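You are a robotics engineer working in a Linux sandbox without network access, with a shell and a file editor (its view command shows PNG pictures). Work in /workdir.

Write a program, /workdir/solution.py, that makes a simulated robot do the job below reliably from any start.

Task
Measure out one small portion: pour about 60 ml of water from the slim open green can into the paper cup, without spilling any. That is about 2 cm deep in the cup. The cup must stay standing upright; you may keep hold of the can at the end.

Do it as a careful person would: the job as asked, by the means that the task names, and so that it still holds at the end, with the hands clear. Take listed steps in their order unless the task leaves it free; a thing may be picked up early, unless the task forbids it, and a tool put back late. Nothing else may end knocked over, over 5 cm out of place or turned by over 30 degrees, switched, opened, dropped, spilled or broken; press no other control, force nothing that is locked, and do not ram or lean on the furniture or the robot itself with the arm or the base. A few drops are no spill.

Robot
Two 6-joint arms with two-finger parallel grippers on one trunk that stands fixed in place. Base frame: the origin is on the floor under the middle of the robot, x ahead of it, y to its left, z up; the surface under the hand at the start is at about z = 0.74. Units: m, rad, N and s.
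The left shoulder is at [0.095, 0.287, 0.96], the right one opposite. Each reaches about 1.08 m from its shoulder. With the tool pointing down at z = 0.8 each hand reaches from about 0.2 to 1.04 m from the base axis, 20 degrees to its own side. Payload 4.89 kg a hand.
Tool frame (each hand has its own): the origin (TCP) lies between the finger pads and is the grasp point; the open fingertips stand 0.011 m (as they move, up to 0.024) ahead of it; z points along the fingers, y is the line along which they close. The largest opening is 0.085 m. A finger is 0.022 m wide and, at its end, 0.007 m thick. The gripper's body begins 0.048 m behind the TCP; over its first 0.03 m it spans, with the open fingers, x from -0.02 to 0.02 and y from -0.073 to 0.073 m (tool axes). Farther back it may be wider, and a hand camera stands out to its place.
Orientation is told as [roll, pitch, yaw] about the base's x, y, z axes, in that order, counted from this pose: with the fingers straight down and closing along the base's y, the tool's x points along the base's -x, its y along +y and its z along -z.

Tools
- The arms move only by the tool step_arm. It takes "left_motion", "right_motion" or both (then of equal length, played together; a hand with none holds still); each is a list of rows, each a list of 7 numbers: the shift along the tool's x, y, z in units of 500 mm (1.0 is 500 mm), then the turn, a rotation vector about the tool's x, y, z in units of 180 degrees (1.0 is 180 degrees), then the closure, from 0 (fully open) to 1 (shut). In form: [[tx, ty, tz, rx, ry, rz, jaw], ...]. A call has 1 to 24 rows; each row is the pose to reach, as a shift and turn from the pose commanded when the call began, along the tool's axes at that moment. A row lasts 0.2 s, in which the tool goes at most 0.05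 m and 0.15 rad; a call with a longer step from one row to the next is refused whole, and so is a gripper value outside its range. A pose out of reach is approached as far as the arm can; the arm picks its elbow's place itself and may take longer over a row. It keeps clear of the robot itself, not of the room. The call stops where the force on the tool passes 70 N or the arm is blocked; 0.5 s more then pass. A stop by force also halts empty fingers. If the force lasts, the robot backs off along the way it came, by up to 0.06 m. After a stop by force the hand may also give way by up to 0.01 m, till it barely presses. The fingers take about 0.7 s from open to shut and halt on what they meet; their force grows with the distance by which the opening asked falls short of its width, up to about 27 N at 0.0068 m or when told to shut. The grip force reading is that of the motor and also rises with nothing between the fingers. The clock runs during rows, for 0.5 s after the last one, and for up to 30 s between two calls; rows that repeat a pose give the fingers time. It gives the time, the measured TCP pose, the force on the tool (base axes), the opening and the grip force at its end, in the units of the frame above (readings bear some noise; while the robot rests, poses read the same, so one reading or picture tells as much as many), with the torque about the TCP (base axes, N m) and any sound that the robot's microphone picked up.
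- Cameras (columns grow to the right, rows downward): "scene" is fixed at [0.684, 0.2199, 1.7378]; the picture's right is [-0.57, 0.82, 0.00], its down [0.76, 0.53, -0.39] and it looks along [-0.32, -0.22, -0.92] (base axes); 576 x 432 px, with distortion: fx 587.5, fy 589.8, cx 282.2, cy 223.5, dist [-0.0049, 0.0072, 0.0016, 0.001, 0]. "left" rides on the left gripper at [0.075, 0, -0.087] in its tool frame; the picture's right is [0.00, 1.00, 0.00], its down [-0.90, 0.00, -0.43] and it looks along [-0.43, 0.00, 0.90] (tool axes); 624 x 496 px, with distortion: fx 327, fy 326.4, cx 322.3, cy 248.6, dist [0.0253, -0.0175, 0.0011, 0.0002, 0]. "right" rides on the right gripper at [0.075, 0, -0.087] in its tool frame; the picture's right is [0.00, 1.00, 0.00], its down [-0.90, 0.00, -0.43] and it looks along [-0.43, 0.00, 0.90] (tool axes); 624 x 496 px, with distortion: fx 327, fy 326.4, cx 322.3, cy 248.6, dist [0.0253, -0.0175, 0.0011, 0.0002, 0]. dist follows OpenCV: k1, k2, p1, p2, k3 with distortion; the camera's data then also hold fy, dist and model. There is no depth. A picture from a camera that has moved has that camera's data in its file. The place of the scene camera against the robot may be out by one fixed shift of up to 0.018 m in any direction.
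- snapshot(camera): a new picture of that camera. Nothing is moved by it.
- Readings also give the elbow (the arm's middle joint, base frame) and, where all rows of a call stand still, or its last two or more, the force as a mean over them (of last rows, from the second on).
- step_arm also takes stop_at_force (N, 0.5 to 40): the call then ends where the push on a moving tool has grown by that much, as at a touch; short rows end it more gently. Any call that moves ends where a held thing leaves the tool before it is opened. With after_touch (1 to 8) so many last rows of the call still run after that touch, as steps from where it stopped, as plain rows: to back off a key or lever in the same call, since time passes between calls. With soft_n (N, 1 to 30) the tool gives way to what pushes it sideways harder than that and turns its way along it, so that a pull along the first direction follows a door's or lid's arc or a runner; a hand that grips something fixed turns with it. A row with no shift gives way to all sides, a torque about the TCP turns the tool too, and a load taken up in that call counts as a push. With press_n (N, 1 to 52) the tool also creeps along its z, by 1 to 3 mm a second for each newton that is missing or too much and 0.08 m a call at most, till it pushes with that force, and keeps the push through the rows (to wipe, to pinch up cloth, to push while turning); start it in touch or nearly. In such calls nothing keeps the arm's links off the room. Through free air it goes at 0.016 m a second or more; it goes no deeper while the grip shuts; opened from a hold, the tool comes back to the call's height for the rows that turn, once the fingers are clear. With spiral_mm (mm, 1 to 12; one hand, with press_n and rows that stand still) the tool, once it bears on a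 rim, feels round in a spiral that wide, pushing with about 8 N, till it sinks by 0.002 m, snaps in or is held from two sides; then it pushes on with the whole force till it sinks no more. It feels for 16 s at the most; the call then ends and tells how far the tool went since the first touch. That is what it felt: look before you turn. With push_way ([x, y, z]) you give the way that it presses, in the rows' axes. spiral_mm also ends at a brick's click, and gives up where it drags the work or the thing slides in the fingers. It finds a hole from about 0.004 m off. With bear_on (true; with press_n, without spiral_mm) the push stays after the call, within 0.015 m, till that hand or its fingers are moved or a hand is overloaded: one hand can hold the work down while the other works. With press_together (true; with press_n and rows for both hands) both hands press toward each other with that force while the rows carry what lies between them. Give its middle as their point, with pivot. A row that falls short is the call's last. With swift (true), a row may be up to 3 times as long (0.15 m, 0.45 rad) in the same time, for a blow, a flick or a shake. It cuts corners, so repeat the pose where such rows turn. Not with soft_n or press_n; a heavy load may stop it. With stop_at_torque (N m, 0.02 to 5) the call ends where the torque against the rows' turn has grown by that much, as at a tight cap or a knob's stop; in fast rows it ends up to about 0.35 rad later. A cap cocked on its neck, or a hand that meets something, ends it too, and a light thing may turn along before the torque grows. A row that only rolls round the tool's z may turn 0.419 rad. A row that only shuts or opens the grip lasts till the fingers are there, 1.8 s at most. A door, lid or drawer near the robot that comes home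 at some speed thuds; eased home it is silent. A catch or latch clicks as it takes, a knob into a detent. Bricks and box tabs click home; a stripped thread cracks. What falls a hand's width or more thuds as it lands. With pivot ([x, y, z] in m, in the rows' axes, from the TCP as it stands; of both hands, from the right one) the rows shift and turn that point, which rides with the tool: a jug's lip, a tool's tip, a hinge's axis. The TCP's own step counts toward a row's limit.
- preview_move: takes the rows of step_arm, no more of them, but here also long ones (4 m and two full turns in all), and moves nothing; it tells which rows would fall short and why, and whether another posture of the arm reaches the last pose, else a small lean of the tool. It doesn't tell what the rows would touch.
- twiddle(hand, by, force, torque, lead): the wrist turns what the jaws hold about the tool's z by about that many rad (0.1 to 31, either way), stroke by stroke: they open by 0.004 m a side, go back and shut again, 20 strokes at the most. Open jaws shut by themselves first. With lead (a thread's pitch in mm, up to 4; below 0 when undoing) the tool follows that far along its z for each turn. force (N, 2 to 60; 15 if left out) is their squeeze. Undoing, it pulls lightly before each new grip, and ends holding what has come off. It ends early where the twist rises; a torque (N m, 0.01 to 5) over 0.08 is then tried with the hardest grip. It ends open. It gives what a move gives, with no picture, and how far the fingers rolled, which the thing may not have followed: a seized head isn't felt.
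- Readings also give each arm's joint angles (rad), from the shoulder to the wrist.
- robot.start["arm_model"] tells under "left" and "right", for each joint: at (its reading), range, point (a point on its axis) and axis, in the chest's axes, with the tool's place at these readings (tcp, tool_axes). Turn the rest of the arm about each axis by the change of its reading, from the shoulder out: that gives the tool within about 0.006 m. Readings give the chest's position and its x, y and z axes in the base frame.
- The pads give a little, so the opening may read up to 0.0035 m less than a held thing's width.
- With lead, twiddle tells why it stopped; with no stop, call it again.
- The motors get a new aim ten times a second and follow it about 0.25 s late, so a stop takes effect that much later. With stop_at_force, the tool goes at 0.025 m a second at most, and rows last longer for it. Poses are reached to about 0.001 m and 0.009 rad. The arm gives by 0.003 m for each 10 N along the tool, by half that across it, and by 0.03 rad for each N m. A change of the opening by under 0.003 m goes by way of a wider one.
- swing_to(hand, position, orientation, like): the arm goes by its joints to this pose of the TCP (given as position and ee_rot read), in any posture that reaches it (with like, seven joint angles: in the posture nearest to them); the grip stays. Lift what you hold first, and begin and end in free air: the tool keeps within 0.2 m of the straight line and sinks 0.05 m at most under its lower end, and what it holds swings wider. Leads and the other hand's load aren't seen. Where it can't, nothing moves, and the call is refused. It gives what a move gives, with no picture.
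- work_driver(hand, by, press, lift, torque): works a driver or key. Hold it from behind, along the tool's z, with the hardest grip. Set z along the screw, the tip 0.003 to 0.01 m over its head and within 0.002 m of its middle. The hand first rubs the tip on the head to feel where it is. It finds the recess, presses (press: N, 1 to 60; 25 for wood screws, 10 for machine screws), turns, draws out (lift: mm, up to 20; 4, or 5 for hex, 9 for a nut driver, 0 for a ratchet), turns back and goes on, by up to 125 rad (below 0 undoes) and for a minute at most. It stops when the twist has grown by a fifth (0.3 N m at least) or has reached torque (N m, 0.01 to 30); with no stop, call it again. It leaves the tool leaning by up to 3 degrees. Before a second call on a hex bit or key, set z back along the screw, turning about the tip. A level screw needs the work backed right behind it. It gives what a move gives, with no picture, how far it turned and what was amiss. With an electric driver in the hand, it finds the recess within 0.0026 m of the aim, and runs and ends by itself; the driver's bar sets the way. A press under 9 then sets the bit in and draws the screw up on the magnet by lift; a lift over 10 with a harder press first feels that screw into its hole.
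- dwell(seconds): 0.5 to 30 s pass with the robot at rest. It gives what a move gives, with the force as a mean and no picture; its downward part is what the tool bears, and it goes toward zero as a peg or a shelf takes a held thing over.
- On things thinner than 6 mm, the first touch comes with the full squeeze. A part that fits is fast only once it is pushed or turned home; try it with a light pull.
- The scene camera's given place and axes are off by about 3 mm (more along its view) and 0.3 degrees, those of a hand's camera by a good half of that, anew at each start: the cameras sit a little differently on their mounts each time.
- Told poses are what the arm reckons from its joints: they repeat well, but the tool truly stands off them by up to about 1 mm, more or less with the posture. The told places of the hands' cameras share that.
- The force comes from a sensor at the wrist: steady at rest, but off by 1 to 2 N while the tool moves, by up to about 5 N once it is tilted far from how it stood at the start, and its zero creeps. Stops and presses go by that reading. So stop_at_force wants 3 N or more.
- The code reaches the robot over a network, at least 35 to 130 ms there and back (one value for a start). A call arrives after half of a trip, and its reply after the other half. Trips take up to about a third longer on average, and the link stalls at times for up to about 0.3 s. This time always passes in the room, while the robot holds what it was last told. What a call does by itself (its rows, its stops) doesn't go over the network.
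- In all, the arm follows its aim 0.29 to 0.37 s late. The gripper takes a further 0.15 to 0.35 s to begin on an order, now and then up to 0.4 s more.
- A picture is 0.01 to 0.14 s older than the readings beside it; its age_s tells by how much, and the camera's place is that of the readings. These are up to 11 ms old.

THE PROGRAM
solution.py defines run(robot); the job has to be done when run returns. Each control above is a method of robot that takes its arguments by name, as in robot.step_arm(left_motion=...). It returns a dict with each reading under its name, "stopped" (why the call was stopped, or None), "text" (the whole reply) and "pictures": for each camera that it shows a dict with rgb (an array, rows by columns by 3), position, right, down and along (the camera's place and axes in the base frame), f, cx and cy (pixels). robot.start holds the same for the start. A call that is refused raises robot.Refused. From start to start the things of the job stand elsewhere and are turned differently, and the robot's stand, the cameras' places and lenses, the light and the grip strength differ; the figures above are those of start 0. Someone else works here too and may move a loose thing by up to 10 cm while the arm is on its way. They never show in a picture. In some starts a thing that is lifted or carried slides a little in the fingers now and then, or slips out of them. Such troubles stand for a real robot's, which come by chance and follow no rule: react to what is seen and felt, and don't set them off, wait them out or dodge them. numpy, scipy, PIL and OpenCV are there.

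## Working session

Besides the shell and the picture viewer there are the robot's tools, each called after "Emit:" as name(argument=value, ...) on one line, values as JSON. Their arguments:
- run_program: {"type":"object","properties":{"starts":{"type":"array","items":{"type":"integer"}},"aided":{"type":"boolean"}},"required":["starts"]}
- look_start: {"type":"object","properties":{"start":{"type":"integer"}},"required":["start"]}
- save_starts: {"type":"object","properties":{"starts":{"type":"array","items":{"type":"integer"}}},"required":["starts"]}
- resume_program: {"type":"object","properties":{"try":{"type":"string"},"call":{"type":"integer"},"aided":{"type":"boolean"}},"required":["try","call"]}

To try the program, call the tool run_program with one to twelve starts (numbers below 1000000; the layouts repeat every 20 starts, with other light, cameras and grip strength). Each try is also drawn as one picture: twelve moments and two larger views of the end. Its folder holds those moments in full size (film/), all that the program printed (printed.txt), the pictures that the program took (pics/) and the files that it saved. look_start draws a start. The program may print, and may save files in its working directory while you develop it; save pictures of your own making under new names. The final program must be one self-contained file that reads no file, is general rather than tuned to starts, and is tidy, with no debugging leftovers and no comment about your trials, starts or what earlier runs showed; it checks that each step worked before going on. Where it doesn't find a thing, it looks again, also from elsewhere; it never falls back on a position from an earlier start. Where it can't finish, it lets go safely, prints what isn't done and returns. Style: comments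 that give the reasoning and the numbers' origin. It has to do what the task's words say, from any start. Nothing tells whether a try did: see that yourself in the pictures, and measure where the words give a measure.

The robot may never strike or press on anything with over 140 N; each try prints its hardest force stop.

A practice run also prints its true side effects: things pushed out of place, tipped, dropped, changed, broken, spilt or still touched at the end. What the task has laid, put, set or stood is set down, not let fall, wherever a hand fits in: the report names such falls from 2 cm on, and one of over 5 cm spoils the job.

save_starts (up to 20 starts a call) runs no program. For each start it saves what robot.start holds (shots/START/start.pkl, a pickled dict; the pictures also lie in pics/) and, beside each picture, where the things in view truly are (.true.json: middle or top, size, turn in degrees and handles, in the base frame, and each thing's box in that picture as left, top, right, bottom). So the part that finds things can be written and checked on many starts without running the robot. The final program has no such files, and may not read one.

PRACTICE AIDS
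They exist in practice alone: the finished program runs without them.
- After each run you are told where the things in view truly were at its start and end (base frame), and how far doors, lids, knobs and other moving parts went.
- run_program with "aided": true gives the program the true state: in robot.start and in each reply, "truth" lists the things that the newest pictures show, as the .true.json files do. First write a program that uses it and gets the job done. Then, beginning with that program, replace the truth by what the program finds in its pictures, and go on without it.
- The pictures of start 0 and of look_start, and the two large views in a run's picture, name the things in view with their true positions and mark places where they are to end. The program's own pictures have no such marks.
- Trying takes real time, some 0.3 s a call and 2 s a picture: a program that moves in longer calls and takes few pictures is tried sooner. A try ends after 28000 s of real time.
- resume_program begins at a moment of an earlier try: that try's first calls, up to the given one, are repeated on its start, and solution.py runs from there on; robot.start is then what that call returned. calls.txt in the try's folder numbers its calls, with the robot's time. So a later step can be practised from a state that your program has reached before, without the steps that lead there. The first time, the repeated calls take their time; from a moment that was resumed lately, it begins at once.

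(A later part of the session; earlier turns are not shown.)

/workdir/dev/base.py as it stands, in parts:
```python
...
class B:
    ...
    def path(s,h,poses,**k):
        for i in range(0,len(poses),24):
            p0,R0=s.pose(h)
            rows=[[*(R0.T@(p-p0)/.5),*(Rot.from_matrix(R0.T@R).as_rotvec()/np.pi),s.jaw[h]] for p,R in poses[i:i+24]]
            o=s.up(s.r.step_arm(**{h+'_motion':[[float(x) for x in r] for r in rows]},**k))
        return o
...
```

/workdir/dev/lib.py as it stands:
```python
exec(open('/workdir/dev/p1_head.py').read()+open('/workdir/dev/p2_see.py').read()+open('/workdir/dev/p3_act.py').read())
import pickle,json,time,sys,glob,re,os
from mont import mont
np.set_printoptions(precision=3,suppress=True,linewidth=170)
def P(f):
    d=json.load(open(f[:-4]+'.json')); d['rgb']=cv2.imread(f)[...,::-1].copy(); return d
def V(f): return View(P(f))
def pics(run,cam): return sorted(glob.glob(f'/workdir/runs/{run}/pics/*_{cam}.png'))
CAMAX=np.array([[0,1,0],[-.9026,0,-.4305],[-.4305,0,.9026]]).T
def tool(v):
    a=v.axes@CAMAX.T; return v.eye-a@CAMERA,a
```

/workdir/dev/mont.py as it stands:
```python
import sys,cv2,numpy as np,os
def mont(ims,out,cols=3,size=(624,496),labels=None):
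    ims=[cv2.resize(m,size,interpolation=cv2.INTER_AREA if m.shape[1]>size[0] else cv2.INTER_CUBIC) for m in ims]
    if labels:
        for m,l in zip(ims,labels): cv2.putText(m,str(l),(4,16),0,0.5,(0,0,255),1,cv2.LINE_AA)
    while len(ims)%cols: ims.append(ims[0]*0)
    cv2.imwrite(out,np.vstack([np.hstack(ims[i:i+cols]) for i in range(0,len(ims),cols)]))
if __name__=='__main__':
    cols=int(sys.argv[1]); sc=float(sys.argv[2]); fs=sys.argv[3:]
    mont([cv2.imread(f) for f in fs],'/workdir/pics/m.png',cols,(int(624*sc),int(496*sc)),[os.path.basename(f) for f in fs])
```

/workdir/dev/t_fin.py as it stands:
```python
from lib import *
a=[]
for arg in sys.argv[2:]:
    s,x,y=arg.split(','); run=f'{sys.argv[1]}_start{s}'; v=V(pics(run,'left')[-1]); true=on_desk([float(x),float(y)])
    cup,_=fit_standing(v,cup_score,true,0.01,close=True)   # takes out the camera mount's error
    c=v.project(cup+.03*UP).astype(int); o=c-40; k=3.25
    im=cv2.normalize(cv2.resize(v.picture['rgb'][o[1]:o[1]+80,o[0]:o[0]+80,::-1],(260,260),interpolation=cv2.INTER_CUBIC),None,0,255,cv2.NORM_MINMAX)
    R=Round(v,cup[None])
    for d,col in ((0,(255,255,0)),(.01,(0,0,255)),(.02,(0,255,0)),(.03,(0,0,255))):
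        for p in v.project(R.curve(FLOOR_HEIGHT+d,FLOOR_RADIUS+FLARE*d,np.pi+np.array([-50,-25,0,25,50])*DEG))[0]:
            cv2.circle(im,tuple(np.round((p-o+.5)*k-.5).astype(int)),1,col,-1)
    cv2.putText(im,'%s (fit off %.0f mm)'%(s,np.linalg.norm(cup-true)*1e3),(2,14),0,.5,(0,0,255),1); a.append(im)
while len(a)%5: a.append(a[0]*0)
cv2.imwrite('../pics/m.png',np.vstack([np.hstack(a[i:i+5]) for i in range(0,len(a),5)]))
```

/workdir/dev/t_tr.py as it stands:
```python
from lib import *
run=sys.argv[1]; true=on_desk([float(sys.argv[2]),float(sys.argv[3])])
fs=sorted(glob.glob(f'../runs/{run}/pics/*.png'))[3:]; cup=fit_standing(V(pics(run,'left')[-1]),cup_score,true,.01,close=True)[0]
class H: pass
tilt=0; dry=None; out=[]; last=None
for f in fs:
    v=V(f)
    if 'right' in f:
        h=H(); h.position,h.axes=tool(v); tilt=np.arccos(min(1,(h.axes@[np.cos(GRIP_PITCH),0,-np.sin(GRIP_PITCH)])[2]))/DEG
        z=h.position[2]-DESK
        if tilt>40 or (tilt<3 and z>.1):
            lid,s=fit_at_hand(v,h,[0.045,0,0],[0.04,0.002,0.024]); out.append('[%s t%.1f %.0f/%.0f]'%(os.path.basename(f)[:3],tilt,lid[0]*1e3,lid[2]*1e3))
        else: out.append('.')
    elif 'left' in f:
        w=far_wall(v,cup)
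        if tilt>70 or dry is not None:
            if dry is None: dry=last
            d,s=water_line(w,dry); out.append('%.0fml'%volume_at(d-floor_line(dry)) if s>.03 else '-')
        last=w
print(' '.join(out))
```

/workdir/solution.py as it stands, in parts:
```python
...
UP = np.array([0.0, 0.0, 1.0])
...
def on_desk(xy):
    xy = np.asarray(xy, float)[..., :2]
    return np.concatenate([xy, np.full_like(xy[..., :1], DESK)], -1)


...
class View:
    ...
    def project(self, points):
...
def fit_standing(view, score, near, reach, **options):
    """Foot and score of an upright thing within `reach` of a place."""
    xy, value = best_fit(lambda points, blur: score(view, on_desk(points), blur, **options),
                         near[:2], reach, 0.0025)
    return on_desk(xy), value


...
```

```bash
cd /workdir/dev; python3 t_fin.py 026 80,.428,.154 82,.493,.14 87,.432,.165 93,.442,.116 96,.34,.028 99,.392,.318 101,.437,.236 103,.39,-.059 106,.226,.085 112,.402,.25 114,.236,.267 118,.397,.212
for a in "87 .432 .165" "112 .402 .25" "114 .236 .267"; do set -- $a; python3 t_tr.py 026_start$1 $2 $3; echo; done
```

```text
. . . . . . . [035 t0.4 45/-0] . . . . . . [063 t0.5 73/-8] [071 t0.0 73/-8] [075 t0.0 73/-8] [078 t0.5 73/-8] [081 t0.4 73/-7] [085 t58.4 72/-6] [088 t58.4 72/-7] [092 t73.8 72/-7] [094 t74.6 72/-7] - [099 t75.7 72/-7] - [103 t76.5 72/-7] - [108 t77.6 72/-7] - [113 t78.4 73/-6] - [117 t79.6 72/-6] 7ml [122 t80.4 72/-6] 15ml 16ml [130 t81.6 72/-6] 22ml 35ml 36ml [139 t82.4 72/-6] 41ml 42ml [146 t83.3 72/-8] 46ml 46ml [153 t83.8 72/-6] 47ml [158 t84.2 72/-6] 51ml 52ml [165 t84.2 72/-6] 51ml [169 t84.7 72/-6] 56ml 55ml [177 t0.4 72/-7]

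. . . . . . . [034 t0.4 53/-4] . . . . . . [062 t0.0 54/-5] . . . . . . [091 t0.0 75/-10] [099 t0.0 75/-10] [102 t0.4 36/3] . . . . . . [130 t0.0 76/-8] [138 t0.3 75/-9] [142 t0.0 75/-10] [145 t0.4 75/-10] [149 t53.3 75/-10] [152 t53.3 75/-9] [156 t72.1 75/-10] [158 t73.4 75/-10] - [162 t74.3 75/-10] - [167 t75.2 75/-10] - [171 t76.2 75/-10] - [175 t76.8 75/-10] - [180 t77.8 75/-10] - [184 t79.2 75/-10] - [189 t79.6 75/-10] - [193 t80.6 75/-11] 15ml [198 t81.5 75/-10] 21ml 26ml 39ml 39ml [210 t82.6 75/-10] 42ml [214 t83.6 75/-10] 50ml 51ml [221 t83.6 75/-10] 51ml [226 t84.3 75/-10] 50ml [230 t84.3 75/-10] 51ml [235 t84.7 75/-10] 55ml 55ml 55ml [245 t0.1 75/-10]

. . . . . . . [035 t0.2 77/-8] [043 t0.5 71/-15] [046 t0.0 71/-16] [050 t0.1 71/-15] [053 t0.4 71/-16] [056 t0.0 71/-16] [060 t0.5 71/-16] [063 t0.4 65/-19] [067 t0.4 59/-12] [071 t54.7 53/-16] . . . . . . [101 t0.0 76/-10] [110 t0.0 76/-10] [113 t0.4 76/-11] [117 t58.8 75/-15] [120 t58.8 75/-16] [124 t73.8 75/-15] [126 t74.7 75/-15] - [131 t75.5 75/-15] - [135 t76.4 75/-16] - [140 t77.7 75/-15] - [144 t78.5 75/-15] - [149 t79.4 75/-15] - [153 t80.2 75/-15] - [158 t81.6 75/-15] 15ml [163 t82.4 75/-15] 28ml 41ml 41ml [172 t83.3 75/-16] 45ml 45ml [179 t83.8 75/-16] 52ml 52ml [186 t84.3 75/-16] 51ml [191 t84.8 75/-16] 58ml 57ml [199 t0.6 75/-14]
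```

View /workdir/pics/m.png

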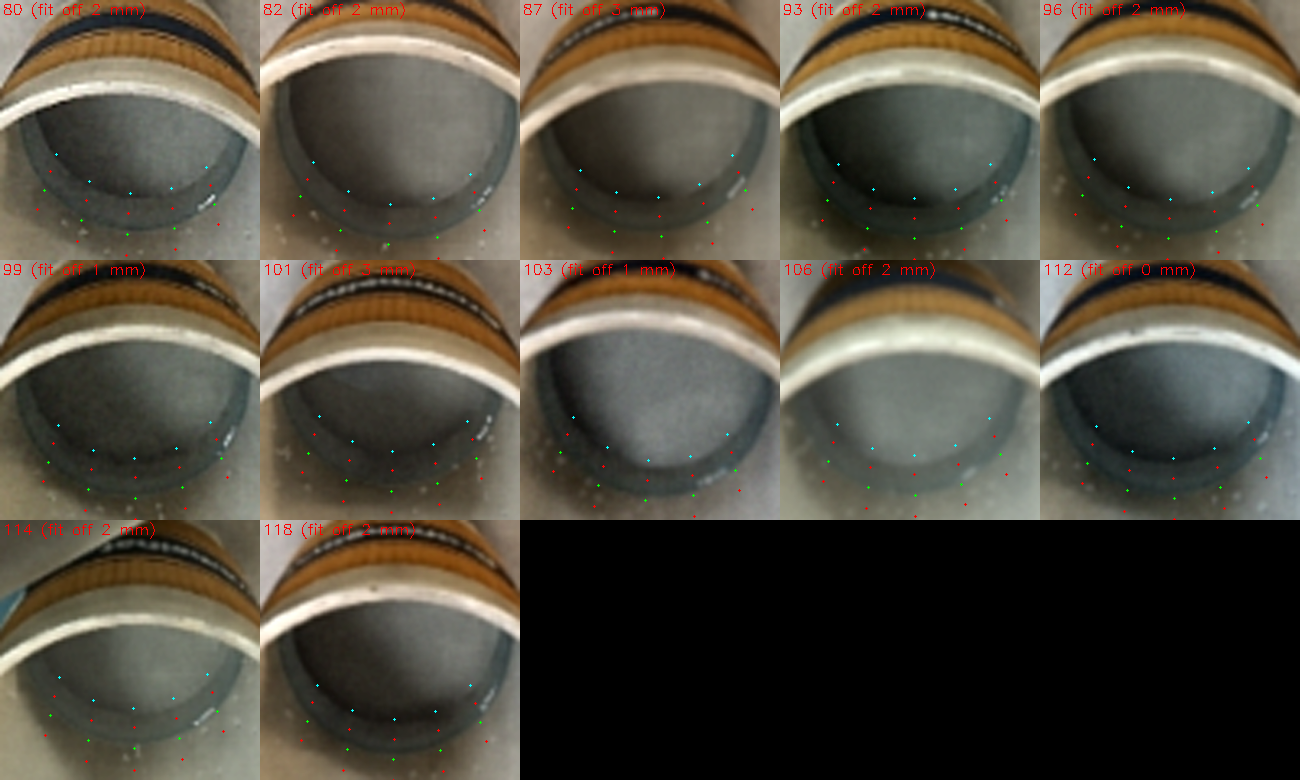

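View /workdir/runs/026_start112/film.png

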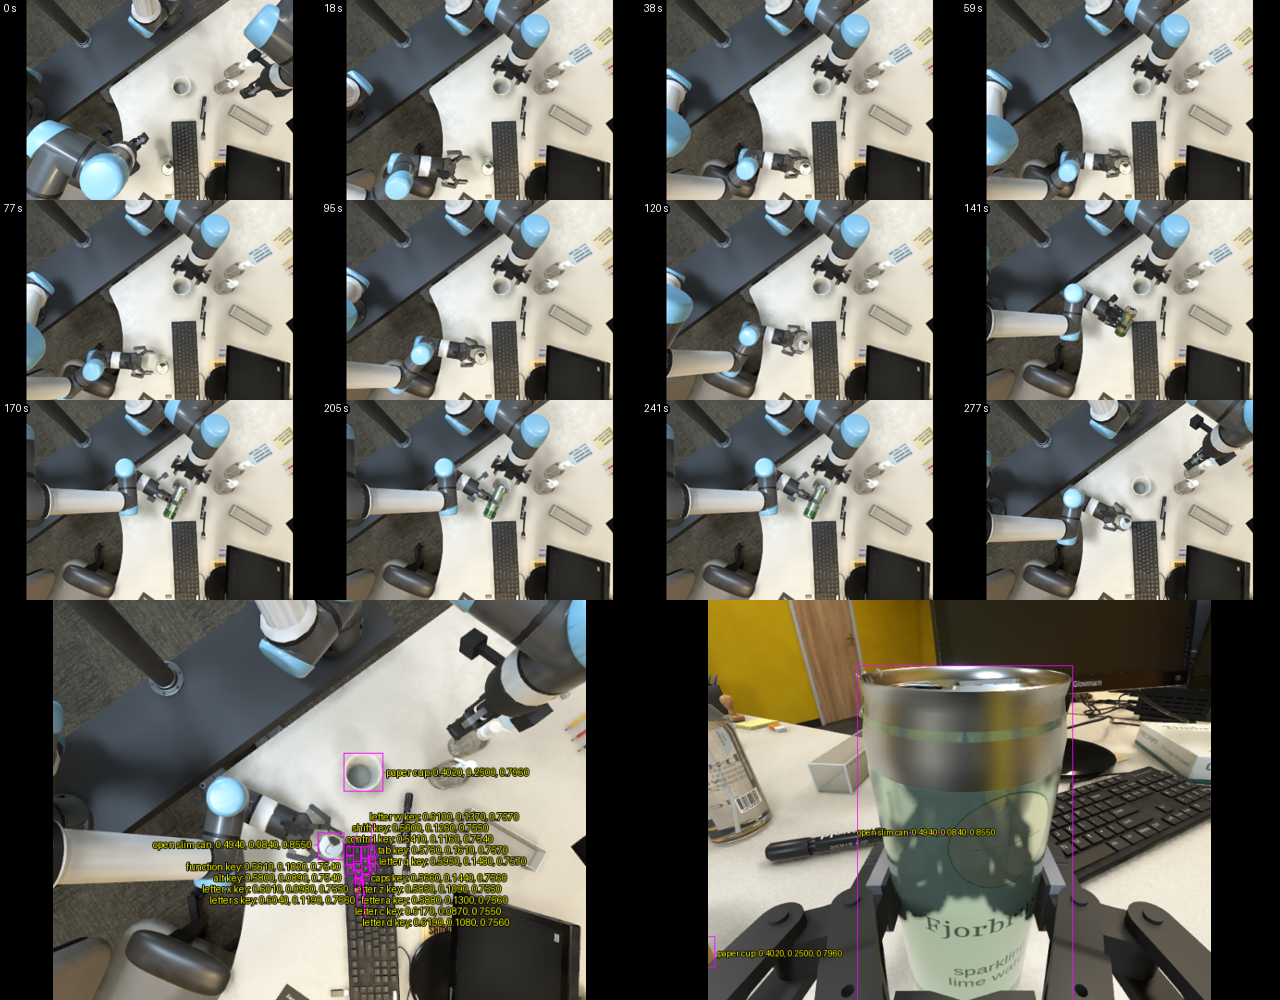

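Emit:
run_program(starts=[124,125,128,129,130,131,135,137])

```text
start 124: the program ran to its end; ended at 151 s after 116 calls; force stops 0; side effects: none; picture: runs/027_start124/film.png
truly, at the start (base frame, m): open slim can middle [0.664, -0.03, 0.817], turned -143.0 degrees; paper cup middle [0.325, 0.07, 0.796], turned -55.0 degrees; back sanitizer bottle pump middle [0.529, 0.42, 0.942], slid to -0.0 (shut 0.0, open 0.013); front sanitizer bottle pump middle [0.5, 0.511, 0.95], slid to -0.0 (shut 0.0, open 0.013); back sanitizer bottle middle [0.533, 0.421, 0.831], turned -160.0 degrees; marker cap middle [0.53, 0.319, 0.75], turned 46.0 degrees; front sanitizer bottle middle [0.497, 0.509, 0.835], turned 172.0 degrees; marker middle [0.564, 0.285, 0.749], turned 46.0 degrees; escape key middle [0.594, 0.198, 0.759], slid to 0.0 (shut 0.0, open 0.003); tick key middle [0.582, 0.18, 0.758], slid to 0.0 (shut 0.0, open 0.003); chair left armrest middle [0.495, -0.404, 0.752], slid to 0.065 (shut 0.0, open 0.07); tab key middle [0.575, 0.161, 0.757], slid to 0.0 (shut 0.0, open 0.003); one key middle [0.598, 0.169, 0.758], slid to 0.0 (shut 0.0, open 0.003); caps key middle [0.566, 0.144, 0.756], slid to 0.0 (shut 0.0, open 0.003); function one key middle [0.626, 0.176, 0.759], slid to 0.0 (shut 0.0, open 0.003); letter q key middle [0.595, 0.148, 0.757], slid to 0.0 (shut 0.0, open 0.003)
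truly, at the end (base frame, m): open slim can middle [0.453, -0.072, 0.857], turned -141.0 degrees; paper cup middle [0.325, 0.07, 0.796], turned -55.0 degrees; back sanitizer bottle pump middle [0.529, 0.42, 0.942], slid to -0.0 (shut 0.0, open 0.013); function key middle [0.561, 0.102, 0.754], slid to 0.0 (shut 0.0, open 0.003); alt key middle [0.58, 0.089, 0.754], slid to 0.0 (shut 0.0, open 0.003); control key middle [0.541, 0.116, 0.754], slid to 0.0 (shut 0.0, open 0.003); front sanitizer bottle pump middle [0.5, 0.511, 0.95], slid to -0.0 (shut 0.0, open 0.013); space key middle [0.639, 0.049, 0.754], slid to 0.0 (shut 0.0, open 0.003); letter z key middle [0.585, 0.109, 0.755], slid to 0.0 (shut 0.0, open 0.003); shift key middle [0.56, 0.126, 0.755], slid to 0.0 (shut 0.0, open 0.003); letter x key middle [0.601, 0.098, 0.755], slid to 0.0 (shut 0.0, open 0.003); letter c key middle [0.617, 0.087, 0.755], slid to 0.0 (shut 0.0, open 0.003); letter v key middle [0.632, 0.076, 0.755], slid to 0.0 (shut 0.0, open 0.003); letter b key middle [0.648, 0.066, 0.755], slid to 0.0 (shut 0.0, open 0.003); letter a key middle [0.588, 0.13, 0.756], slid to 0.0 (shut 0.0, open 0.003); letter s key middle [0.604, 0.119, 0.756], slid to 0.0 (shut 0.0, open 0.003)
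truly, parts that move: back sanitizer bottle pump slides from 0 (shut) to 13 (open) mm: -0 at the start, -0 to -0 on the way, -0 at the end; front sanitizer bottle pump slides from 0 (shut) to 13 (open) mm: -0 at the start, -0 to -0 on the way, -0 at the end; escape key slides from 0 (shut) to 3 (open) mm: 0 at the start, 0 to 0 on the way, 0 at the end; tick key slides from 0 (shut) to 3 (open) mm: 0 at the start, 0 to 0 on the way, 0 at the end; chair left armrest slides from 0 (shut) to 70 (open) mm: 65 at the start, 65 to 65 on the way, 65 at the end; tab key slides from 0 (shut) to 3 (open) mm: 0 at the start, 0 to 0 on the way, 0 at the end; one key slides from 0 (shut) to 3 (open) mm: 0 at the start, 0 to 0 on the way, 0 at the end; caps key slides from 0 (shut) to 3 (open) mm: 0 at the start, 0 to 0 on the way, 0 at the end
Poured about 57 ml, going by the water line.

start 125: the program ran to its end; ended at 156 s after 116 calls; force stops 0; side effects: none; picture: runs/027_start125/film.png
truly, at the start (base frame, m): open slim can middle [0.664, -0.13, 0.817], turned -143.0 degrees; paper cup middle [0.414, 0.231, 0.796], turned 135.0 degrees; back sanitizer bottle pump middle [0.529, 0.32, 0.942], slid to -0.0 (shut 0.0, open 0.013); front sanitizer bottle pump middle [0.5, 0.411, 0.95], slid to -0.0 (shut 0.0, open 0.013); back sanitizer bottle middle [0.533, 0.321, 0.831], turned -160.0 degrees; front sanitizer bottle middle [0.497, 0.409, 0.835], turned 172.0 degrees; second alt key middle [0.698, -0.091, 0.754], slid to 0.0 (shut 0.0, open 0.003); system key middle [0.718, -0.105, 0.754], slid to 0.0 (shut 0.0, open 0.003); menu key middle [0.737, -0.118, 0.754], slid to 0.0 (shut 0.0, open 0.003); second control key middle [0.757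, -0.131, 0.754], slid to 0.0 (shut 0.0, open 0.003); marker cap middle [0.53, 0.219, 0.75], turned 46.0 degrees; point key middle [0.711, -0.077, 0.755], slid to 0.0 (shut 0.0, open 0.003); slash key middle [0.726, -0.088, 0.755], slid to 0.0 (shut 0.0, open 0.003); comma key middle [0.695, -0.066, 0.755], slid to 0.0 (shut 0.0, open 0.003); space key middle [0.639, -0.051, 0.754], slid to 0.0 (shut 0.0, open 0.003); letter m key middle [0.679, -0.056, 0.755], slid to 0.0 (shut 0.0, open 0.003)
truly, at the end (base frame, m): open slim can middle [0.524, 0.076, 0.857], turned -148.0 degrees; paper cup middle [0.414, 0.231, 0.796], turned 135.0 degrees; tab key middle [0.575, 0.061, 0.757], slid to 0.0 (shut 0.0, open 0.003); tick key middle [0.582, 0.08, 0.758], slid to 0.0 (shut 0.0, open 0.003); caps key middle [0.566, 0.044, 0.756], slid to 0.0 (shut 0.0, open 0.003); shift key middle [0.56, 0.026, 0.755], slid to 0.0 (shut 0.0, open 0.003); escape key middle [0.594, 0.098, 0.759], slid to 0.0 (shut 0.0, open 0.003); control key middle [0.541, 0.016, 0.754], slid to 0.0 (shut 0.0, open 0.003); one key middle [0.598, 0.069, 0.758], slid to 0.0 (shut 0.0, open 0.003); letter q key middle [0.595, 0.048, 0.757], slid to 0.0 (shut 0.0, open 0.003); letter a key middle [0.588, 0.03, 0.756], slid to 0.0 (shut 0.0, open 0.003); function key middle [0.561, 0.002, 0.754], slid to 0.0 (shut 0.0, open 0.003); two key middle [0.613, 0.058, 0.758], slid to 0.0 (shut 0.0, open 0.003); letter z key middle [0.585, 0.009, 0.755], slid to 0.0 (shut 0.0, open 0.003); letter w key middle [0.61, 0.037, 0.757], slid to 0.0 (shut 0.0, open 0.003); function one key middle [0.626, 0.076, 0.759], slid to 0.0 (shut 0.0, open 0.003)
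truly, parts that move: back sanitizer bottle pump slides from 0 (shut) to 13 (open) mm: -0 at the start, -0 to -0 on the way, -0 at the end; front sanitizer bottle pump slides from 0 (shut) to 13 (open) mm: -0 at the start, -0 to -0 on the way, -0 at the end; second alt key slides from 0 (shut) to 3 (open) mm: 0 at the start, 0 to 0 on the way, 0 at the end; system key slides from 0 (shut) to 3 (open) mm: 0 at the start, 0 to 0 on the way, 0 at the end; menu key slides from 0 (shut) to 3 (open) mm: 0 at the start, 0 to 0 on the way, 0 at the end; second control key slides from 0 (shut) to 3 (open) mm: 0 at the start, 0 to 0 on the way, 0 at the end; point key slides from 0 (shut) to 3 (open) mm: 0 at the start, 0 to 0 on the way, 0 at the end; slash key slides from 0 (shut) to 3 (open) mm: 0 at the start, 0 to 0 on the way, 0 at the end
Poured about 55 ml, going by the water line.

start 128: the program ran to its end; ended at 149 s after 114 calls; force stops 0; side effects: none; picture: runs/027_start128/film.png
truly, at the start (base frame, m): open slim can middle [0.664, -0.08, 0.817], turned -143.0 degrees; paper cup middle [0.262, 0.083, 0.796], turned -120.0 degrees; back sanitizer bottle pump middle [0.529, 0.37, 0.942], slid to -0.0 (shut 0.0, open 0.013); front sanitizer bottle pump middle [0.5, 0.461, 0.95], slid to -0.0 (shut 0.0, open 0.013); back sanitizer bottle middle [0.533, 0.371, 0.831], turned -160.0 degrees; escape key middle [0.594, 0.148, 0.759], slid to 0.0 (shut 0.0, open 0.003); marker middle [0.564, 0.235, 0.749], turned 46.0 degrees; tick key middle [0.582, 0.13, 0.758], slid to 0.0 (shut 0.0, open 0.003); marker cap middle [0.53, 0.269, 0.75], turned 46.0 degrees; tab key middle [0.575, 0.111, 0.757], slid to 0.0 (shut 0.0, open 0.003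); one key middle [0.598, 0.119, 0.758], slid to 0.0 (shut 0.0, open 0.003); caps key middle [0.566, 0.094, 0.756], slid to 0.0 (shut 0.0, open 0.003); function one key middle [0.626, 0.126, 0.759], slid to 0.0 (shut 0.0, open 0.003); letter q key middle [0.595, 0.098, 0.757], slid to 0.0 (shut 0.0, open 0.003); two key middle [0.613, 0.108, 0.758], slid to 0.0 (shut 0.0, open 0.003); shift key middle [0.56, 0.076, 0.755], slid to 0.0 (shut 0.0, open 0.003)
truly, at the end (base frame, m): open slim can middle [0.434, -0.006, 0.86], turned -117.0 degrees; paper cup middle [0.262, 0.083, 0.796], turned -120.0 degrees; control key middle [0.541, 0.066, 0.754], slid to 0.0 (shut 0.0, open 0.003); function key middle [0.561, 0.052, 0.754], slid to 0.0 (shut 0.0, open 0.003); shift key middle [0.56, 0.076, 0.755], slid to 0.0 (shut 0.0, open 0.003); alt key middle [0.58, 0.039, 0.754], slid to 0.0 (shut 0.0, open 0.003); caps key middle [0.566, 0.094, 0.756], slid to 0.0 (shut 0.0, open 0.003); letter z key middle [0.585, 0.059, 0.755], slid to 0.0 (shut 0.0, open 0.003); letter a key middle [0.588, 0.08, 0.756], slid to 0.0 (shut 0.0, open 0.003); letter x key middle [0.601, 0.048, 0.755], slid to 0.0 (shut 0.0, open 0.003); tab key middle [0.575, 0.111, 0.757], slid to 0.0 (shut 0.0, open 0.003); letter s key middle [0.604, 0.069, 0.756], slid to 0.0 (shut 0.0, open 0.003); letter c key middle [0.617, 0.037, 0.755], slid to 0.0 (shut 0.0, open 0.003); letter q key middle [0.595, 0.098, 0.757], slid to 0.0 (shut 0.0, open 0.003); front sanitizer bottle pump middle [0.5, 0.461, 0.95], slid to -0.0 (shut 0.0, open 0.013); letter d key middle [0.619, 0.058, 0.756], slid to 0.0 (shut 0.0, open 0.003)
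truly, parts that move: back sanitizer bottle pump slides from 0 (shut) to 13 (open) mm: -0 at the start, -0 to -0 on the way, -0 at the end; front sanitizer bottle pump slides from 0 (shut) to 13 (open) mm: -0 at the start, -0 to -0 on the way, -0 at the end; escape key slides from 0 (shut) to 3 (open) mm: 0 at the start, 0 to 0 on the way, 0 at the end; tick key slides from 0 (shut) to 3 (open) mm: 0 at the start, 0 to 0 on the way, 0 at the end; tab key slides from 0 (shut) to 3 (open) mm: 0 at the start, 0 to 0 on the way, 0 at the end; one key slides from 0 (shut) to 3 (open) mm: 0 at the start, 0 to 0 on the way, 0 at the end; caps key slides from 0 (shut) to 3 (open) mm: 0 at the start, 0 to 0 on the way, 0 at the end; function one key slides from 0 (shut) to 3 (open) mm: 0 at the start, 0 to 0 on the way, 0 at the end
Poured about 56 ml, going by the water line.

start 129: the program ran to its end; ended at 204 s after 145 calls; force stops 0; side effects: none; picture: runs/027_start129/film.png
truly, at the start (base frame, m): open slim can middle [0.714, -0.079, 0.817], turned -143.0 degrees; paper cup middle [0.41, -0.011, 0.796], turned 87.0 degrees; back sanitizer bottle pump middle [0.579, 0.37, 0.942], slid to -0.0 (shut 0.0, open 0.013); front sanitizer bottle pump middle [0.55, 0.462, 0.95], slid to -0.0 (shut 0.0, open 0.013); back sanitizer bottle middle [0.582, 0.372, 0.831], turned -160.0 degrees; marker cap middle [0.58, 0.269, 0.75], turned 46.0 degrees; front sanitizer bottle middle [0.547, 0.459, 0.835], turned 172.0 degrees; marker middle [0.613, 0.235, 0.749], turned 46.0 degrees; escape key middle [0.644, 0.148, 0.759], slid to 0.0 (shut 0.0, open 0.003); tick key middle [0.632, 0.13, 0.758], slid to 0.0 (shut 0.0, open 0.003); one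 key middle [0.647, 0.119, 0.758], slid to 0.0 (shut 0.0, open 0.003); tab key middle [0.625, 0.112, 0.757], slid to 0.0 (shut 0.0, open 0.003); function one key middle [0.676, 0.127, 0.759], slid to 0.0 (shut 0.0, open 0.003); plastic fork middle [0.686, 0.188, 0.744], turned 139.0 degrees; two key middle [0.663, 0.108, 0.758], slid to 0.0 (shut 0.0, open 0.003); caps key middle [0.616, 0.094, 0.756], slid to 0.0 (shut 0.0, open 0.003)
truly, at the end (base frame, m): open slim can middle [0.522, -0.166, 0.85], turned -142.0 degrees; paper cup middle [0.41, -0.011, 0.796], turned 87.0 degrees; back sanitizer bottle pump middle [0.579, 0.37, 0.942], slid to -0.0 (shut 0.0, open 0.013); alt key middle [0.63, 0.039, 0.754], slid to 0.0 (shut 0.0, open 0.003); space key middle [0.689, -0.001, 0.754], slid to 0.0 (shut 0.0, open 0.003); function key middle [0.611, 0.052, 0.754], slid to 0.0 (shut 0.0, open 0.003); control key middle [0.591, 0.066, 0.754], slid to 0.0 (shut 0.0, open 0.003); letter c key middle [0.667, 0.037, 0.755], slid to 0.0 (shut 0.0, open 0.003); letter x key middle [0.651, 0.048, 0.755], slid to 0.0 (shut 0.0, open 0.003); letter v key middle [0.682, 0.027, 0.755], slid to 0.0 (shut 0.0, open 0.003); letter z key middle [0.635, 0.059, 0.755], slid to 0.0 (shut 0.0, open 0.003); letter b key middle [0.698, 0.016, 0.755], slid to 0.0 (shut 0.0, open 0.003); letter n key middle [0.714, 0.005, 0.755], slid to 0.0 (shut 0.0, open 0.003); second alt key middle [0.748, -0.041, 0.754], slid to 0.0 (shut 0.0, open 0.003); shift key middle [0.61, 0.076, 0.755], slid to 0.0 (shut 0.0, open 0.003); letter m key middle [0.729, -0.005, 0.755], slid to 0.0 (shut 0.0, open 0.003)
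truly, parts that move: back sanitizer bottle pump slides from 0 (shut) to 13 (open) mm: -0 at the start, -0 to -0 on the way, -0 at the end; front sanitizer bottle pump slides from 0 (shut) to 13 (open) mm: -0 at the start, -0 to -0 on the way, -0 at the end; escape key slides from 0 (shut) to 3 (open) mm: 0 at the start, 0 to 0 on the way, 0 at the end; tick key slides from 0 (shut) to 3 (open) mm: 0 at the start, 0 to 0 on the way, 0 at the end; one key slides from 0 (shut) to 3 (open) mm: 0 at the start, 0 to 0 on the way, 0 at the end; tab key slides from 0 (shut) to 3 (open) mm: 0 at the start, 0 to 0 on the way, 0 at the end; function one key slides from 0 (shut) to 3 (open) mm: 0 at the start, 0 to 0 on the way, 0 at the end; two key slides from 0 (shut) to 3 (open) mm: 0 at the start, 0 to 0 on the way, 0 at the end
The cup has moved; looking for it again.
Poured about 57 ml, going by the water line.

start 130: the program ran to its end; ended at 151 s after 116 calls; force stops 0; side effects: none; picture: runs/027_start130/film.png
truly, at the start (base frame, m): open slim can middle [0.664, -0.129, 0.817], turned -143.0 degrees; paper cup middle [0.293, 0.008, 0.796], turned 50.0 degrees; back sanitizer bottle pump middle [0.529, 0.32, 0.942], slid to -0.0 (shut 0.0, open 0.013); front sanitizer bottle pump middle [0.5, 0.412, 0.95], slid to -0.0 (shut 0.0, open 0.013); back sanitizer bottle middle [0.532, 0.322, 0.831], turned -160.0 degrees; tick key middle [0.582, 0.08, 0.758], slid to 0.0 (shut 0.0, open 0.003); tab key middle [0.575, 0.062, 0.757], slid to 0.0 (shut 0.0, open 0.003); caps key middle [0.566, 0.044, 0.756], slid to 0.0 (shut 0.0, open 0.003); escape key middle [0.594, 0.098, 0.759], slid to 0.0 (shut 0.0, open 0.003); control key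 middle [0.541, 0.016, 0.754], slid to 0.0 (shut 0.0, open 0.003); shift key middle [0.56, 0.026, 0.755], slid to 0.0 (shut 0.0, open 0.003); one key middle [0.597, 0.069, 0.758], slid to 0.0 (shut 0.0, open 0.003); letter q key middle [0.595, 0.048, 0.757], slid to 0.0 (shut 0.0, open 0.003)
truly, at the end (base frame, m): open slim can middle [0.444, -0.106, 0.858], turned -133.0 degrees; paper cup middle [0.293, 0.008, 0.796], turned 50.0 degrees; control key middle [0.541, 0.016, 0.754], slid to 0.0 (shut 0.0, open 0.003); function key middle [0.561, 0.002, 0.754], slid to 0.0 (shut 0.0, open 0.003); alt key middle [0.58, -0.011, 0.754], slid to 0.0 (shut 0.0, open 0.003); shift key middle [0.56, 0.026, 0.755], slid to 0.0 (shut 0.0, open 0.003); front sanitizer bottle pump middle [0.5, 0.412, 0.95], slid to -0.0 (shut 0.0, open 0.013); letter z key middle [0.585, 0.009, 0.755], slid to 0.0 (shut 0.0, open 0.003); letter x key middle [0.601, -0.002, 0.755], slid to 0.0 (shut 0.0, open 0.003); caps key middle [0.566, 0.044, 0.756], slid to 0.0 (shut 0.0, open 0.003); letter c key middle [0.617, -0.013, 0.755], slid to 0.0 (shut 0.0, open 0.003); letter a key middle [0.588, 0.03, 0.756], slid to 0.0 (shut 0.0, open 0.003); letter s key middle [0.604, 0.019, 0.756], slid to 0.0 (shut 0.0, open 0.003); space key middle [0.639, -0.051, 0.754], slid to 0.0 (shut 0.0, open 0.003); letter v key middle [0.632, -0.023, 0.755], slid to 0.0 (shut 0.0, open 0.003); letter d key middle [0.619, 0.008, 0.756], slid to 0.0 (shut 0.0, open 0.003)
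truly, parts that move: back sanitizer bottle pump slides from 0 (shut) to 13 (open) mm: -0 at the start, -0 to -0 on the way, -0 at the end; front sanitizer bottle pump slides from 0 (shut) to 13 (open) mm: -0 at the start, -0 to -0 on the way, -0 at the end; tick key slides from 0 (shut) to 3 (open) mm: 0 at the start, 0 to 0 on the way, 0 at the end; tab key slides from 0 (shut) to 3 (open) mm: 0 at the start, 0 to 0 on the way, 0 at the end; caps key slides from 0 (shut) to 3 (open) mm: 0 at the start, 0 to 0 on the way, 0 at the end; escape key slides from 0 (shut) to 3 (open) mm: 0 at the start, 0 to 0 on the way, 0 at the end; control key slides from 0 (shut) to 3 (open) mm: 0 at the start, 0 to 0 on the way, 0 at the end; shift key slides from 0 (shut) to 3 (open) mm: 0 at the start, 0 to 0 on the way, 0 at the end
Poured about 55 ml, going by the water line.

start 131: the program ran to its end; ended at 180 s after 130 calls; force stops 0; side effects: none; picture: runs/027_start131/film.png
truly, at the start (base frame, m): open slim can middle [0.714, -0.13, 0.817], turned -143.0 degrees; paper cup middle [0.383, 0.118, 0.796], turned -175.0 degrees; back sanitizer bottle pump middle [0.579, 0.32, 0.942], slid to -0.0 (shut 0.0, open 0.013); front sanitizer bottle pump middle [0.55, 0.411, 0.95], slid to -0.0 (shut 0.0, open 0.013); back sanitizer bottle middle [0.583, 0.321, 0.831], turned -160.0 degrees; front sanitizer bottle middle [0.547, 0.409, 0.835], turned 172.0 degrees; marker cap middle [0.58, 0.219, 0.75], turned 46.0 degrees; marker middle [0.614, 0.185, 0.749], turned 46.0 degrees; escape key middle [0.644, 0.098, 0.759], slid to 0.0 (shut 0.0, open 0.003); tick key middle [0.632, 0.08, 0.758], slid to 0.0 (shut 0.0, open 0.003); tab key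 middle [0.625, 0.061, 0.757], slid to 0.0 (shut 0.0, open 0.003); one key middle [0.648, 0.069, 0.758], slid to 0.0 (shut 0.0, open 0.003); caps key middle [0.616, 0.044, 0.756], slid to 0.0 (shut 0.0, open 0.003); function one key middle [0.676, 0.076, 0.759], slid to 0.0 (shut 0.0, open 0.003); letter q key middle [0.645, 0.048, 0.757], slid to 0.0 (shut 0.0, open 0.003); two key middle [0.663, 0.058, 0.758], slid to 0.0 (shut 0.0, open 0.003)
truly, at the end (base frame, m): open slim can middle [0.499, -0.033, 0.859], turned -149.0 degrees; paper cup middle [0.383, 0.118, 0.796], turned -175.0 degrees; control key middle [0.591, 0.016, 0.754], slid to 0.0 (shut 0.0, open 0.003); function key middle [0.611, 0.002, 0.754], slid to 0.0 (shut 0.0, open 0.003); shift key middle [0.61, 0.026, 0.755], slid to 0.0 (shut 0.0, open 0.003); alt key middle [0.63, -0.011, 0.754], slid to 0.0 (shut 0.0, open 0.003); caps key middle [0.616, 0.044, 0.756], slid to 0.0 (shut 0.0, open 0.003); letter z key middle [0.635, 0.008, 0.755], slid to 0.0 (shut 0.0, open 0.003); letter a key middle [0.638, 0.03, 0.756], slid to 0.0 (shut 0.0, open 0.003); letter x key middle [0.651, -0.002, 0.755], slid to 0.0 (shut 0.0, open 0.003); tab key middle [0.625, 0.061, 0.757], slid to 0.0 (shut 0.0, open 0.003); letter s key middle [0.654, 0.019, 0.756], slid to 0.0 (shut 0.0, open 0.003); letter q key middle [0.645, 0.048, 0.757], slid to 0.0 (shut 0.0, open 0.003); letter c key middle [0.667, -0.013, 0.755], slid to 0.0 (shut 0.0, open 0.003); tick key middle [0.632, 0.08, 0.758], slid to 0.0 (shut 0.0, open 0.003); letter w key middle [0.66, 0.037, 0.757], slid to 0.0 (shut 0.0, open 0.003)
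truly, parts that move: back sanitizer bottle pump slides from 0 (shut) to 13 (open) mm: -0 at the start, -0 to -0 on the way, -0 at the end; front sanitizer bottle pump slides from 0 (shut) to 13 (open) mm: -0 at the start, -0 to -0 on the way, -0 at the end; escape key slides from 0 (shut) to 3 (open) mm: 0 at the start, 0 to 0 on the way, 0 at the end; tick key slides from 0 (shut) to 3 (open) mm: 0 at the start, 0 to 0 on the way, 0 at the end; tab key slides from 0 (shut) to 3 (open) mm: 0 at the start, 0 to 0 on the way, 0 at the end; one key slides from 0 (shut) to 3 (open) mm: 0 at the start, 0 to 0 on the way, 0 at the end; caps key slides from 0 (shut) to 3 (open) mm: 0 at the start, 0 to 0 on the way, 0 at the end; function one key slides from 0 (shut) to 3 (open) mm: 0 at the start, 0 to 0 on the way, 0 at the end
Poured about 64 ml, going by the water line.

start 135: the program ran to its end; ended at 150 s after 112 calls; force stops 0; side effects: none; picture: runs/027_start135/film.png
truly, at the start (base frame, m): open slim can middle [0.664, -0.13, 0.817], turned -143.0 degrees; paper cup middle [0.382, 0.179, 0.796], turned -170.0 degrees; back sanitizer bottle pump middle [0.529, 0.32, 0.942], slid to -0.0 (shut 0.0, open 0.013); front sanitizer bottle pump middle [0.5, 0.411, 0.95], slid to -0.0 (shut 0.0, open 0.013); back sanitizer bottle middle [0.533, 0.321, 0.831], turned -160.0 degrees; front sanitizer bottle middle [0.497, 0.409, 0.835], turned 172.0 degrees; marker cap middle [0.53, 0.219, 0.75], turned 46.0 degrees; marker middle [0.564, 0.185, 0.749], turned 46.0 degrees; acrylic pen tray middle [0.748, 0.344, 0.764], turned -157.0 degrees; second alt key middle [0.698, -0.091, 0.754], slid to 0.0 (shut 0.0, open 0.003); space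 key middle [0.639, -0.051, 0.754], slid to 0.0 (shut 0.0, open 0.003); system key middle [0.718, -0.105, 0.754], slid to 0.0 (shut 0.0, open 0.003); menu key middle [0.737, -0.118, 0.754], slid to 0.0 (shut 0.0, open 0.003); letter m key middle [0.679, -0.056, 0.755], slid to 0.0 (shut 0.0, open 0.003); comma key middle [0.695, -0.066, 0.755], slid to 0.0 (shut 0.0, open 0.003); letter n key middle [0.664, -0.045, 0.755], slid to 0.0 (shut 0.0, open 0.003)
truly, at the end (base frame, m): open slim can middle [0.476, 0.015, 0.857], turned -157.0 degrees; paper cup middle [0.382, 0.179, 0.796], turned -170.0 degrees; control key middle [0.541, 0.016, 0.754], slid to 0.0 (shut 0.0, open 0.003); shift key middle [0.56, 0.026, 0.755], slid to 0.0 (shut 0.0, open 0.003); function key middle [0.561, 0.002, 0.754], slid to 0.0 (shut 0.0, open 0.003); caps key middle [0.566, 0.044, 0.756], slid to 0.0 (shut 0.0, open 0.003); tab key middle [0.575, 0.061, 0.757], slid to 0.0 (shut 0.0, open 0.003); alt key middle [0.58, -0.011, 0.754], slid to 0.0 (shut 0.0, open 0.003); letter z key middle [0.585, 0.009, 0.755], slid to 0.0 (shut 0.0, open 0.003); letter a key middle [0.588, 0.03, 0.756], slid to 0.0 (shut 0.0, open 0.003); tick key middle [0.582, 0.08, 0.758], slid to 0.0 (shut 0.0, open 0.003); letter q key middle [0.595, 0.048, 0.757], slid to 0.0 (shut 0.0, open 0.003); letter x key middle [0.601, -0.002, 0.755], slid to 0.0 (shut 0.0, open 0.003); letter s key middle [0.604, 0.019, 0.756], slid to 0.0 (shut 0.0, open 0.003); one key middle [0.598, 0.069, 0.758], slid to 0.0 (shut 0.0, open 0.003); letter w key middle [0.61, 0.037, 0.757], slid to 0.0 (shut 0.0, open 0.003)
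truly, parts that move: back sanitizer bottle pump slides from 0 (shut) to 13 (open) mm: -0 at the start, -0 to -0 on the way, -0 at the end; front sanitizer bottle pump slides from 0 (shut) to 13 (open) mm: -0 at the start, -0 to -0 on the way, -0 at the end; second alt key slides from 0 (shut) to 3 (open) mm: 0 at the start, 0 to 0 on the way, 0 at the end; space key slides from 0 (shut) to 3 (open) mm: 0 at the start, 0 to 0 on the way, 0 at the end; system key slides from 0 (shut) to 3 (open) mm: 0 at the start, 0 to 0 on the way, 0 at the end; menu key slides from 0 (shut) to 3 (open) mm: 0 at the start, 0 to 0 on the way, 0 at the end; letter m key slides from 0 (shut) to 3 (open) mm: 0 at the start, 0 to 0 on the way, 0 at the end; comma key slides from 0 (shut) to 3 (open) mm: 0 at the start, 0 to 0 on the way, 0 at the end
Poured about 55 ml, going by the water line.

start 137: the program ran to its end; ended at 159 s after 113 calls; force stops 0; side effects: none; picture: runs/027_start137/film.png
truly, at the start (base frame, m): open slim can middle [0.664, -0.03, 0.817], turned -143.0 degrees; paper cup middle [0.412, -0.007, 0.796], turned 96.0 degrees; back sanitizer bottle pump middle [0.529, 0.42, 0.942], slid to -0.0 (shut 0.0, open 0.013); front sanitizer bottle pump middle [0.5, 0.511, 0.95], slid to -0.0 (shut 0.0, open 0.013); chair left armrest middle [0.495, -0.404, 0.752], slid to 0.065 (shut 0.0, open 0.07); back sanitizer bottle middle [0.533, 0.421, 0.831], turned -160.0 degrees; escape key middle [0.594, 0.198, 0.759], slid to 0.0 (shut 0.0, open 0.003); tick key middle [0.582, 0.18, 0.758], slid to 0.0 (shut 0.0, open 0.003); tab key middle [0.575, 0.161, 0.757], slid to 0.0 (shut 0.0, open 0.003); one key middle [0.598, 0.169, 0.758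], slid to 0.0 (shut 0.0, open 0.003); caps key middle [0.566, 0.144, 0.756], slid to 0.0 (shut 0.0, open 0.003); marker middle [0.564, 0.285, 0.749], turned 46.0 degrees; letter q key middle [0.595, 0.148, 0.757], slid to 0.0 (shut 0.0, open 0.003); function one key middle [0.626, 0.176, 0.759], slid to 0.0 (shut 0.0, open 0.003); marker cap middle [0.53, 0.319, 0.75], turned 46.0 degrees; two key middle [0.613, 0.158, 0.758], slid to 0.0 (shut 0.0, open 0.003)
truly, at the end (base frame, m): open slim can middle [0.53, -0.157, 0.858], turned -147.0 degrees; paper cup middle [0.412, -0.007, 0.796], turned 96.0 degrees; space key middle [0.639, 0.049, 0.754], slid to 0.0 (shut 0.0, open 0.003); second alt key middle [0.698, 0.009, 0.754], slid to 0.0 (shut 0.0, open 0.003); system key middle [0.718, -0.005, 0.754], slid to 0.0 (shut 0.0, open 0.003); menu key middle [0.737, -0.018, 0.754], slid to 0.0 (shut 0.0, open 0.003); letter m key middle [0.679, 0.044, 0.755], slid to 0.0 (shut 0.0, open 0.003); letter n key middle [0.664, 0.055, 0.755], slid to 0.0 (shut 0.0, open 0.003); comma key middle [0.695, 0.034, 0.755], slid to 0.0 (shut 0.0, open 0.003); alt key middle [0.58, 0.089, 0.754], slid to 0.0 (shut 0.0, open 0.003); letter b key middle [0.648, 0.066, 0.755], slid to 0.0 (shut 0.0, open 0.003); point key middle [0.711, 0.023, 0.755], slid to 0.0 (shut 0.0, open 0.003); letter v key middle [0.632, 0.076, 0.755], slid to 0.0 (shut 0.0, open 0.003); chair left armrest middle [0.495, -0.404, 0.752], slid to 0.065 (shut 0.0, open 0.07); slash key middle [0.726, 0.012, 0.755], slid to 0.0 (shut 0.0, open 0.003); letter c key middle [0.617, 0.087, 0.755], slid to 0.0 (shut 0.0, open 0.003)
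truly, parts that move: back sanitizer bottle pump slides from 0 (shut) to 13 (open) mm: -0 at the start, -0 to -0 on the way, -0 at the end; front sanitizer bottle pump slides from 0 (shut) to 13 (open) mm: -0 at the start, -0 to -0 on the way, -0 at the end; chair left armrest slides from 0 (shut) to 70 (open) mm: 65 at the start, 65 to 65 on the way, 65 at the end; escape key slides from 0 (shut) to 3 (open) mm: 0 at the start, 0 to 0 on the way, 0 at the end; tick key slides from 0 (shut) to 3 (open) mm: 0 at the start, 0 to 0 on the way, 0 at the end; tab key slides from 0 (shut) to 3 (open) mm: 0 at the start, 0 to 0 on the way, 0 at the end; one key slides from 0 (shut) to 3 (open) mm: 0 at the start, 0 to 0 on the way, 0 at the end; caps key slides from 0 (shut) to 3 (open) mm: 0 at the start, 0 to 0 on the way, 0 at the end
Poured about 55 ml, going by the water line.
```

```bash
cd /workdir/dev; cp ../solution.py solution_027.py; python3 t_fin.py 027 124,.325,.07 125,.414,.231 128,.262,.083 129,.41,-.011 130,.293,.008 131,.383,.118 135,.382,.179 137,.412,-.007
cat > t_129.py <<'E'
from lib import *
fs=pics('027_start129','left')[1:]; cup=on_desk([.41,-.011]); cup=fit_standing(V(fs[0]),cup_score,cup,.12,close=True)[0]; o=[];bad=[]
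for i,f in enumerate(fs):
    p,s=fit_standing(V(f),cup_score,cup,.02,close=True); d=np.linalg.norm(p-cup)*1e3; o.append('%s:%.2f/%.0f'%(os.path.basename(f)[:3],s,d))
    if s<.47 or d>4.5: bad.append(i)
print(' '.join(o),bad)
m=cv2.imread('../pics/m.png')
for k,i in enumerate((0,bad[0])):
    v=V(fs[i]); c=v.project(cup+.09*UP).astype(int); m[260:,780+260*k:1040+260*k]=cv2.resize(cv2.getRectSubPix(v.picture['rgb'][...,::-1].copy(),(260,260),tuple(map(float,c))),(260,260))
cv2.imwrite('../pics/m.png',m)
E
python3 t_129.py; python3 t_tr.py 027_start129 .41 -.011
```

```text
011:0.50/0 041:0.50/0 044:0.47/1 047:0.48/0 051:0.49/0 054:0.51/1 058:0.50/1 062:0.56/0 065:0.58/2 072:0.53/1 077:0.52/8 088:0.51/0 089:0.49/0 093:0.51/1 096:0.52/1 100:0.54/0 103:0.63/1 110:0.55/0 115:0.56/1 120:0.54/1 124:0.55/1 129:0.62/1 133:0.63/1 138:0.56/1 140:0.57/1 145:0.58/1 147:0.55/0 152:0.60/1 154:0.54/1 159:0.57/1 163:0.54/1 168:0.54/1 [2, 10]
. . . . . . . [035 t0.5 74/-10] [043 t0.0 74/-10] [046 t0.0 73/-11] [050 t0.4 73/-10] [053 t0.4 72/-10] [057 t0.5 73/-10] [061 t61.6 73/-11] [064 t61.6 73/-11] [068 t75.0 73/-11] [070 t75.9 73/-10] - [075 t76.8 73/-10] - - - [091 t0.6 73/-10] - [095 t0.0 69/-14] - [099 t61.5 69/-14] - [102 t61.5 69/-14] - [106 t75.0 69/-14] [108 t75.7 69/-14] - [113 t76.8 68/-14] - [117 t77.6 69/-14] - [122 t78.6 69/-14] - [126 t79.7 69/-14] - [131 t80.5 68/-14] - [135 t81.6 69/-14] 29ml 29ml [142 t82.8 69/-14] 48ml 50ml [149 t83.2 69/-14] 54ml 54ml [156 t83.7 69/-14] 55ml [161 t84.2 69/-14] 61ml 59ml [169 t0.0 65/-18]
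```

View /workdir/pics/m.png

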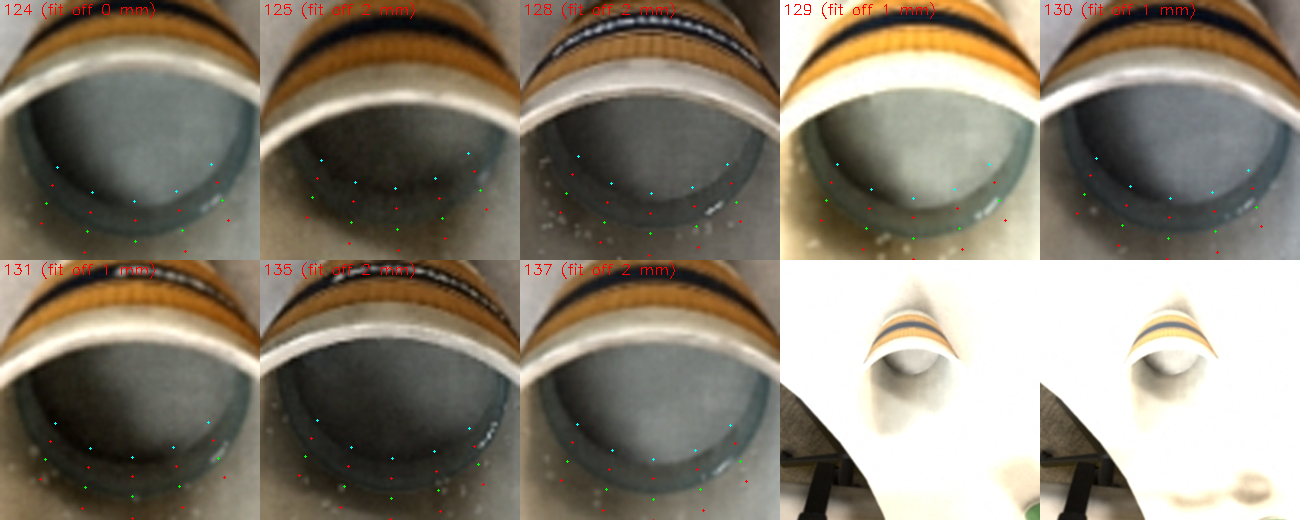

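```bash
cd /workdir/dev; cmp ../solution.py solution_027.py && echo "solution.py is the tested version"; cat t_cup2.py
```

```text
solution.py is the tested version
from lib import *
def cases(per=3):
    for d in sorted(glob.glob('../runs/01[12]*')+glob.glob('../runs/02*')):
        run=d[8:]
        if not os.path.exists(d+'/log.txt'): continue
        t=open(d+'/log.txt').read(); w=re.findall(r'watch_cup cup_score \[(.*?)\]',t)
        if not w: continue
        cup=on_desk([float(x) for x in w[-1].split()]); fs=pics(run,'left')
        for f in [fs[2],fs[3],fs[-2]][:per]: yield run,cup,V(f)
if __name__=='__main__':
  H=np.arange(0,.111,.003); print('   ',(H*1e3).round().astype(int))
  ims=[]
  for run,cup,v in cases(1):
    c=Round(v,cup[None]); Hh=np.arange(0,.111,.0005)[::-1]
    pts=c.curve(Hh[:,None],.031+FLARE*Hh[:,None]-0.001,np.arange(-90,90)*DEG)
    ims.append(np.exp(v.pick(v.log,v.project(pts)))[...,::-1]-12)
  while len(ims)%7: ims.append(ims[0]*0)
  cv2.imwrite('../pics/m.png',np.vstack([np.hstack(ims[i:i+7]) for i in range(0,len(ims),7)]))
```

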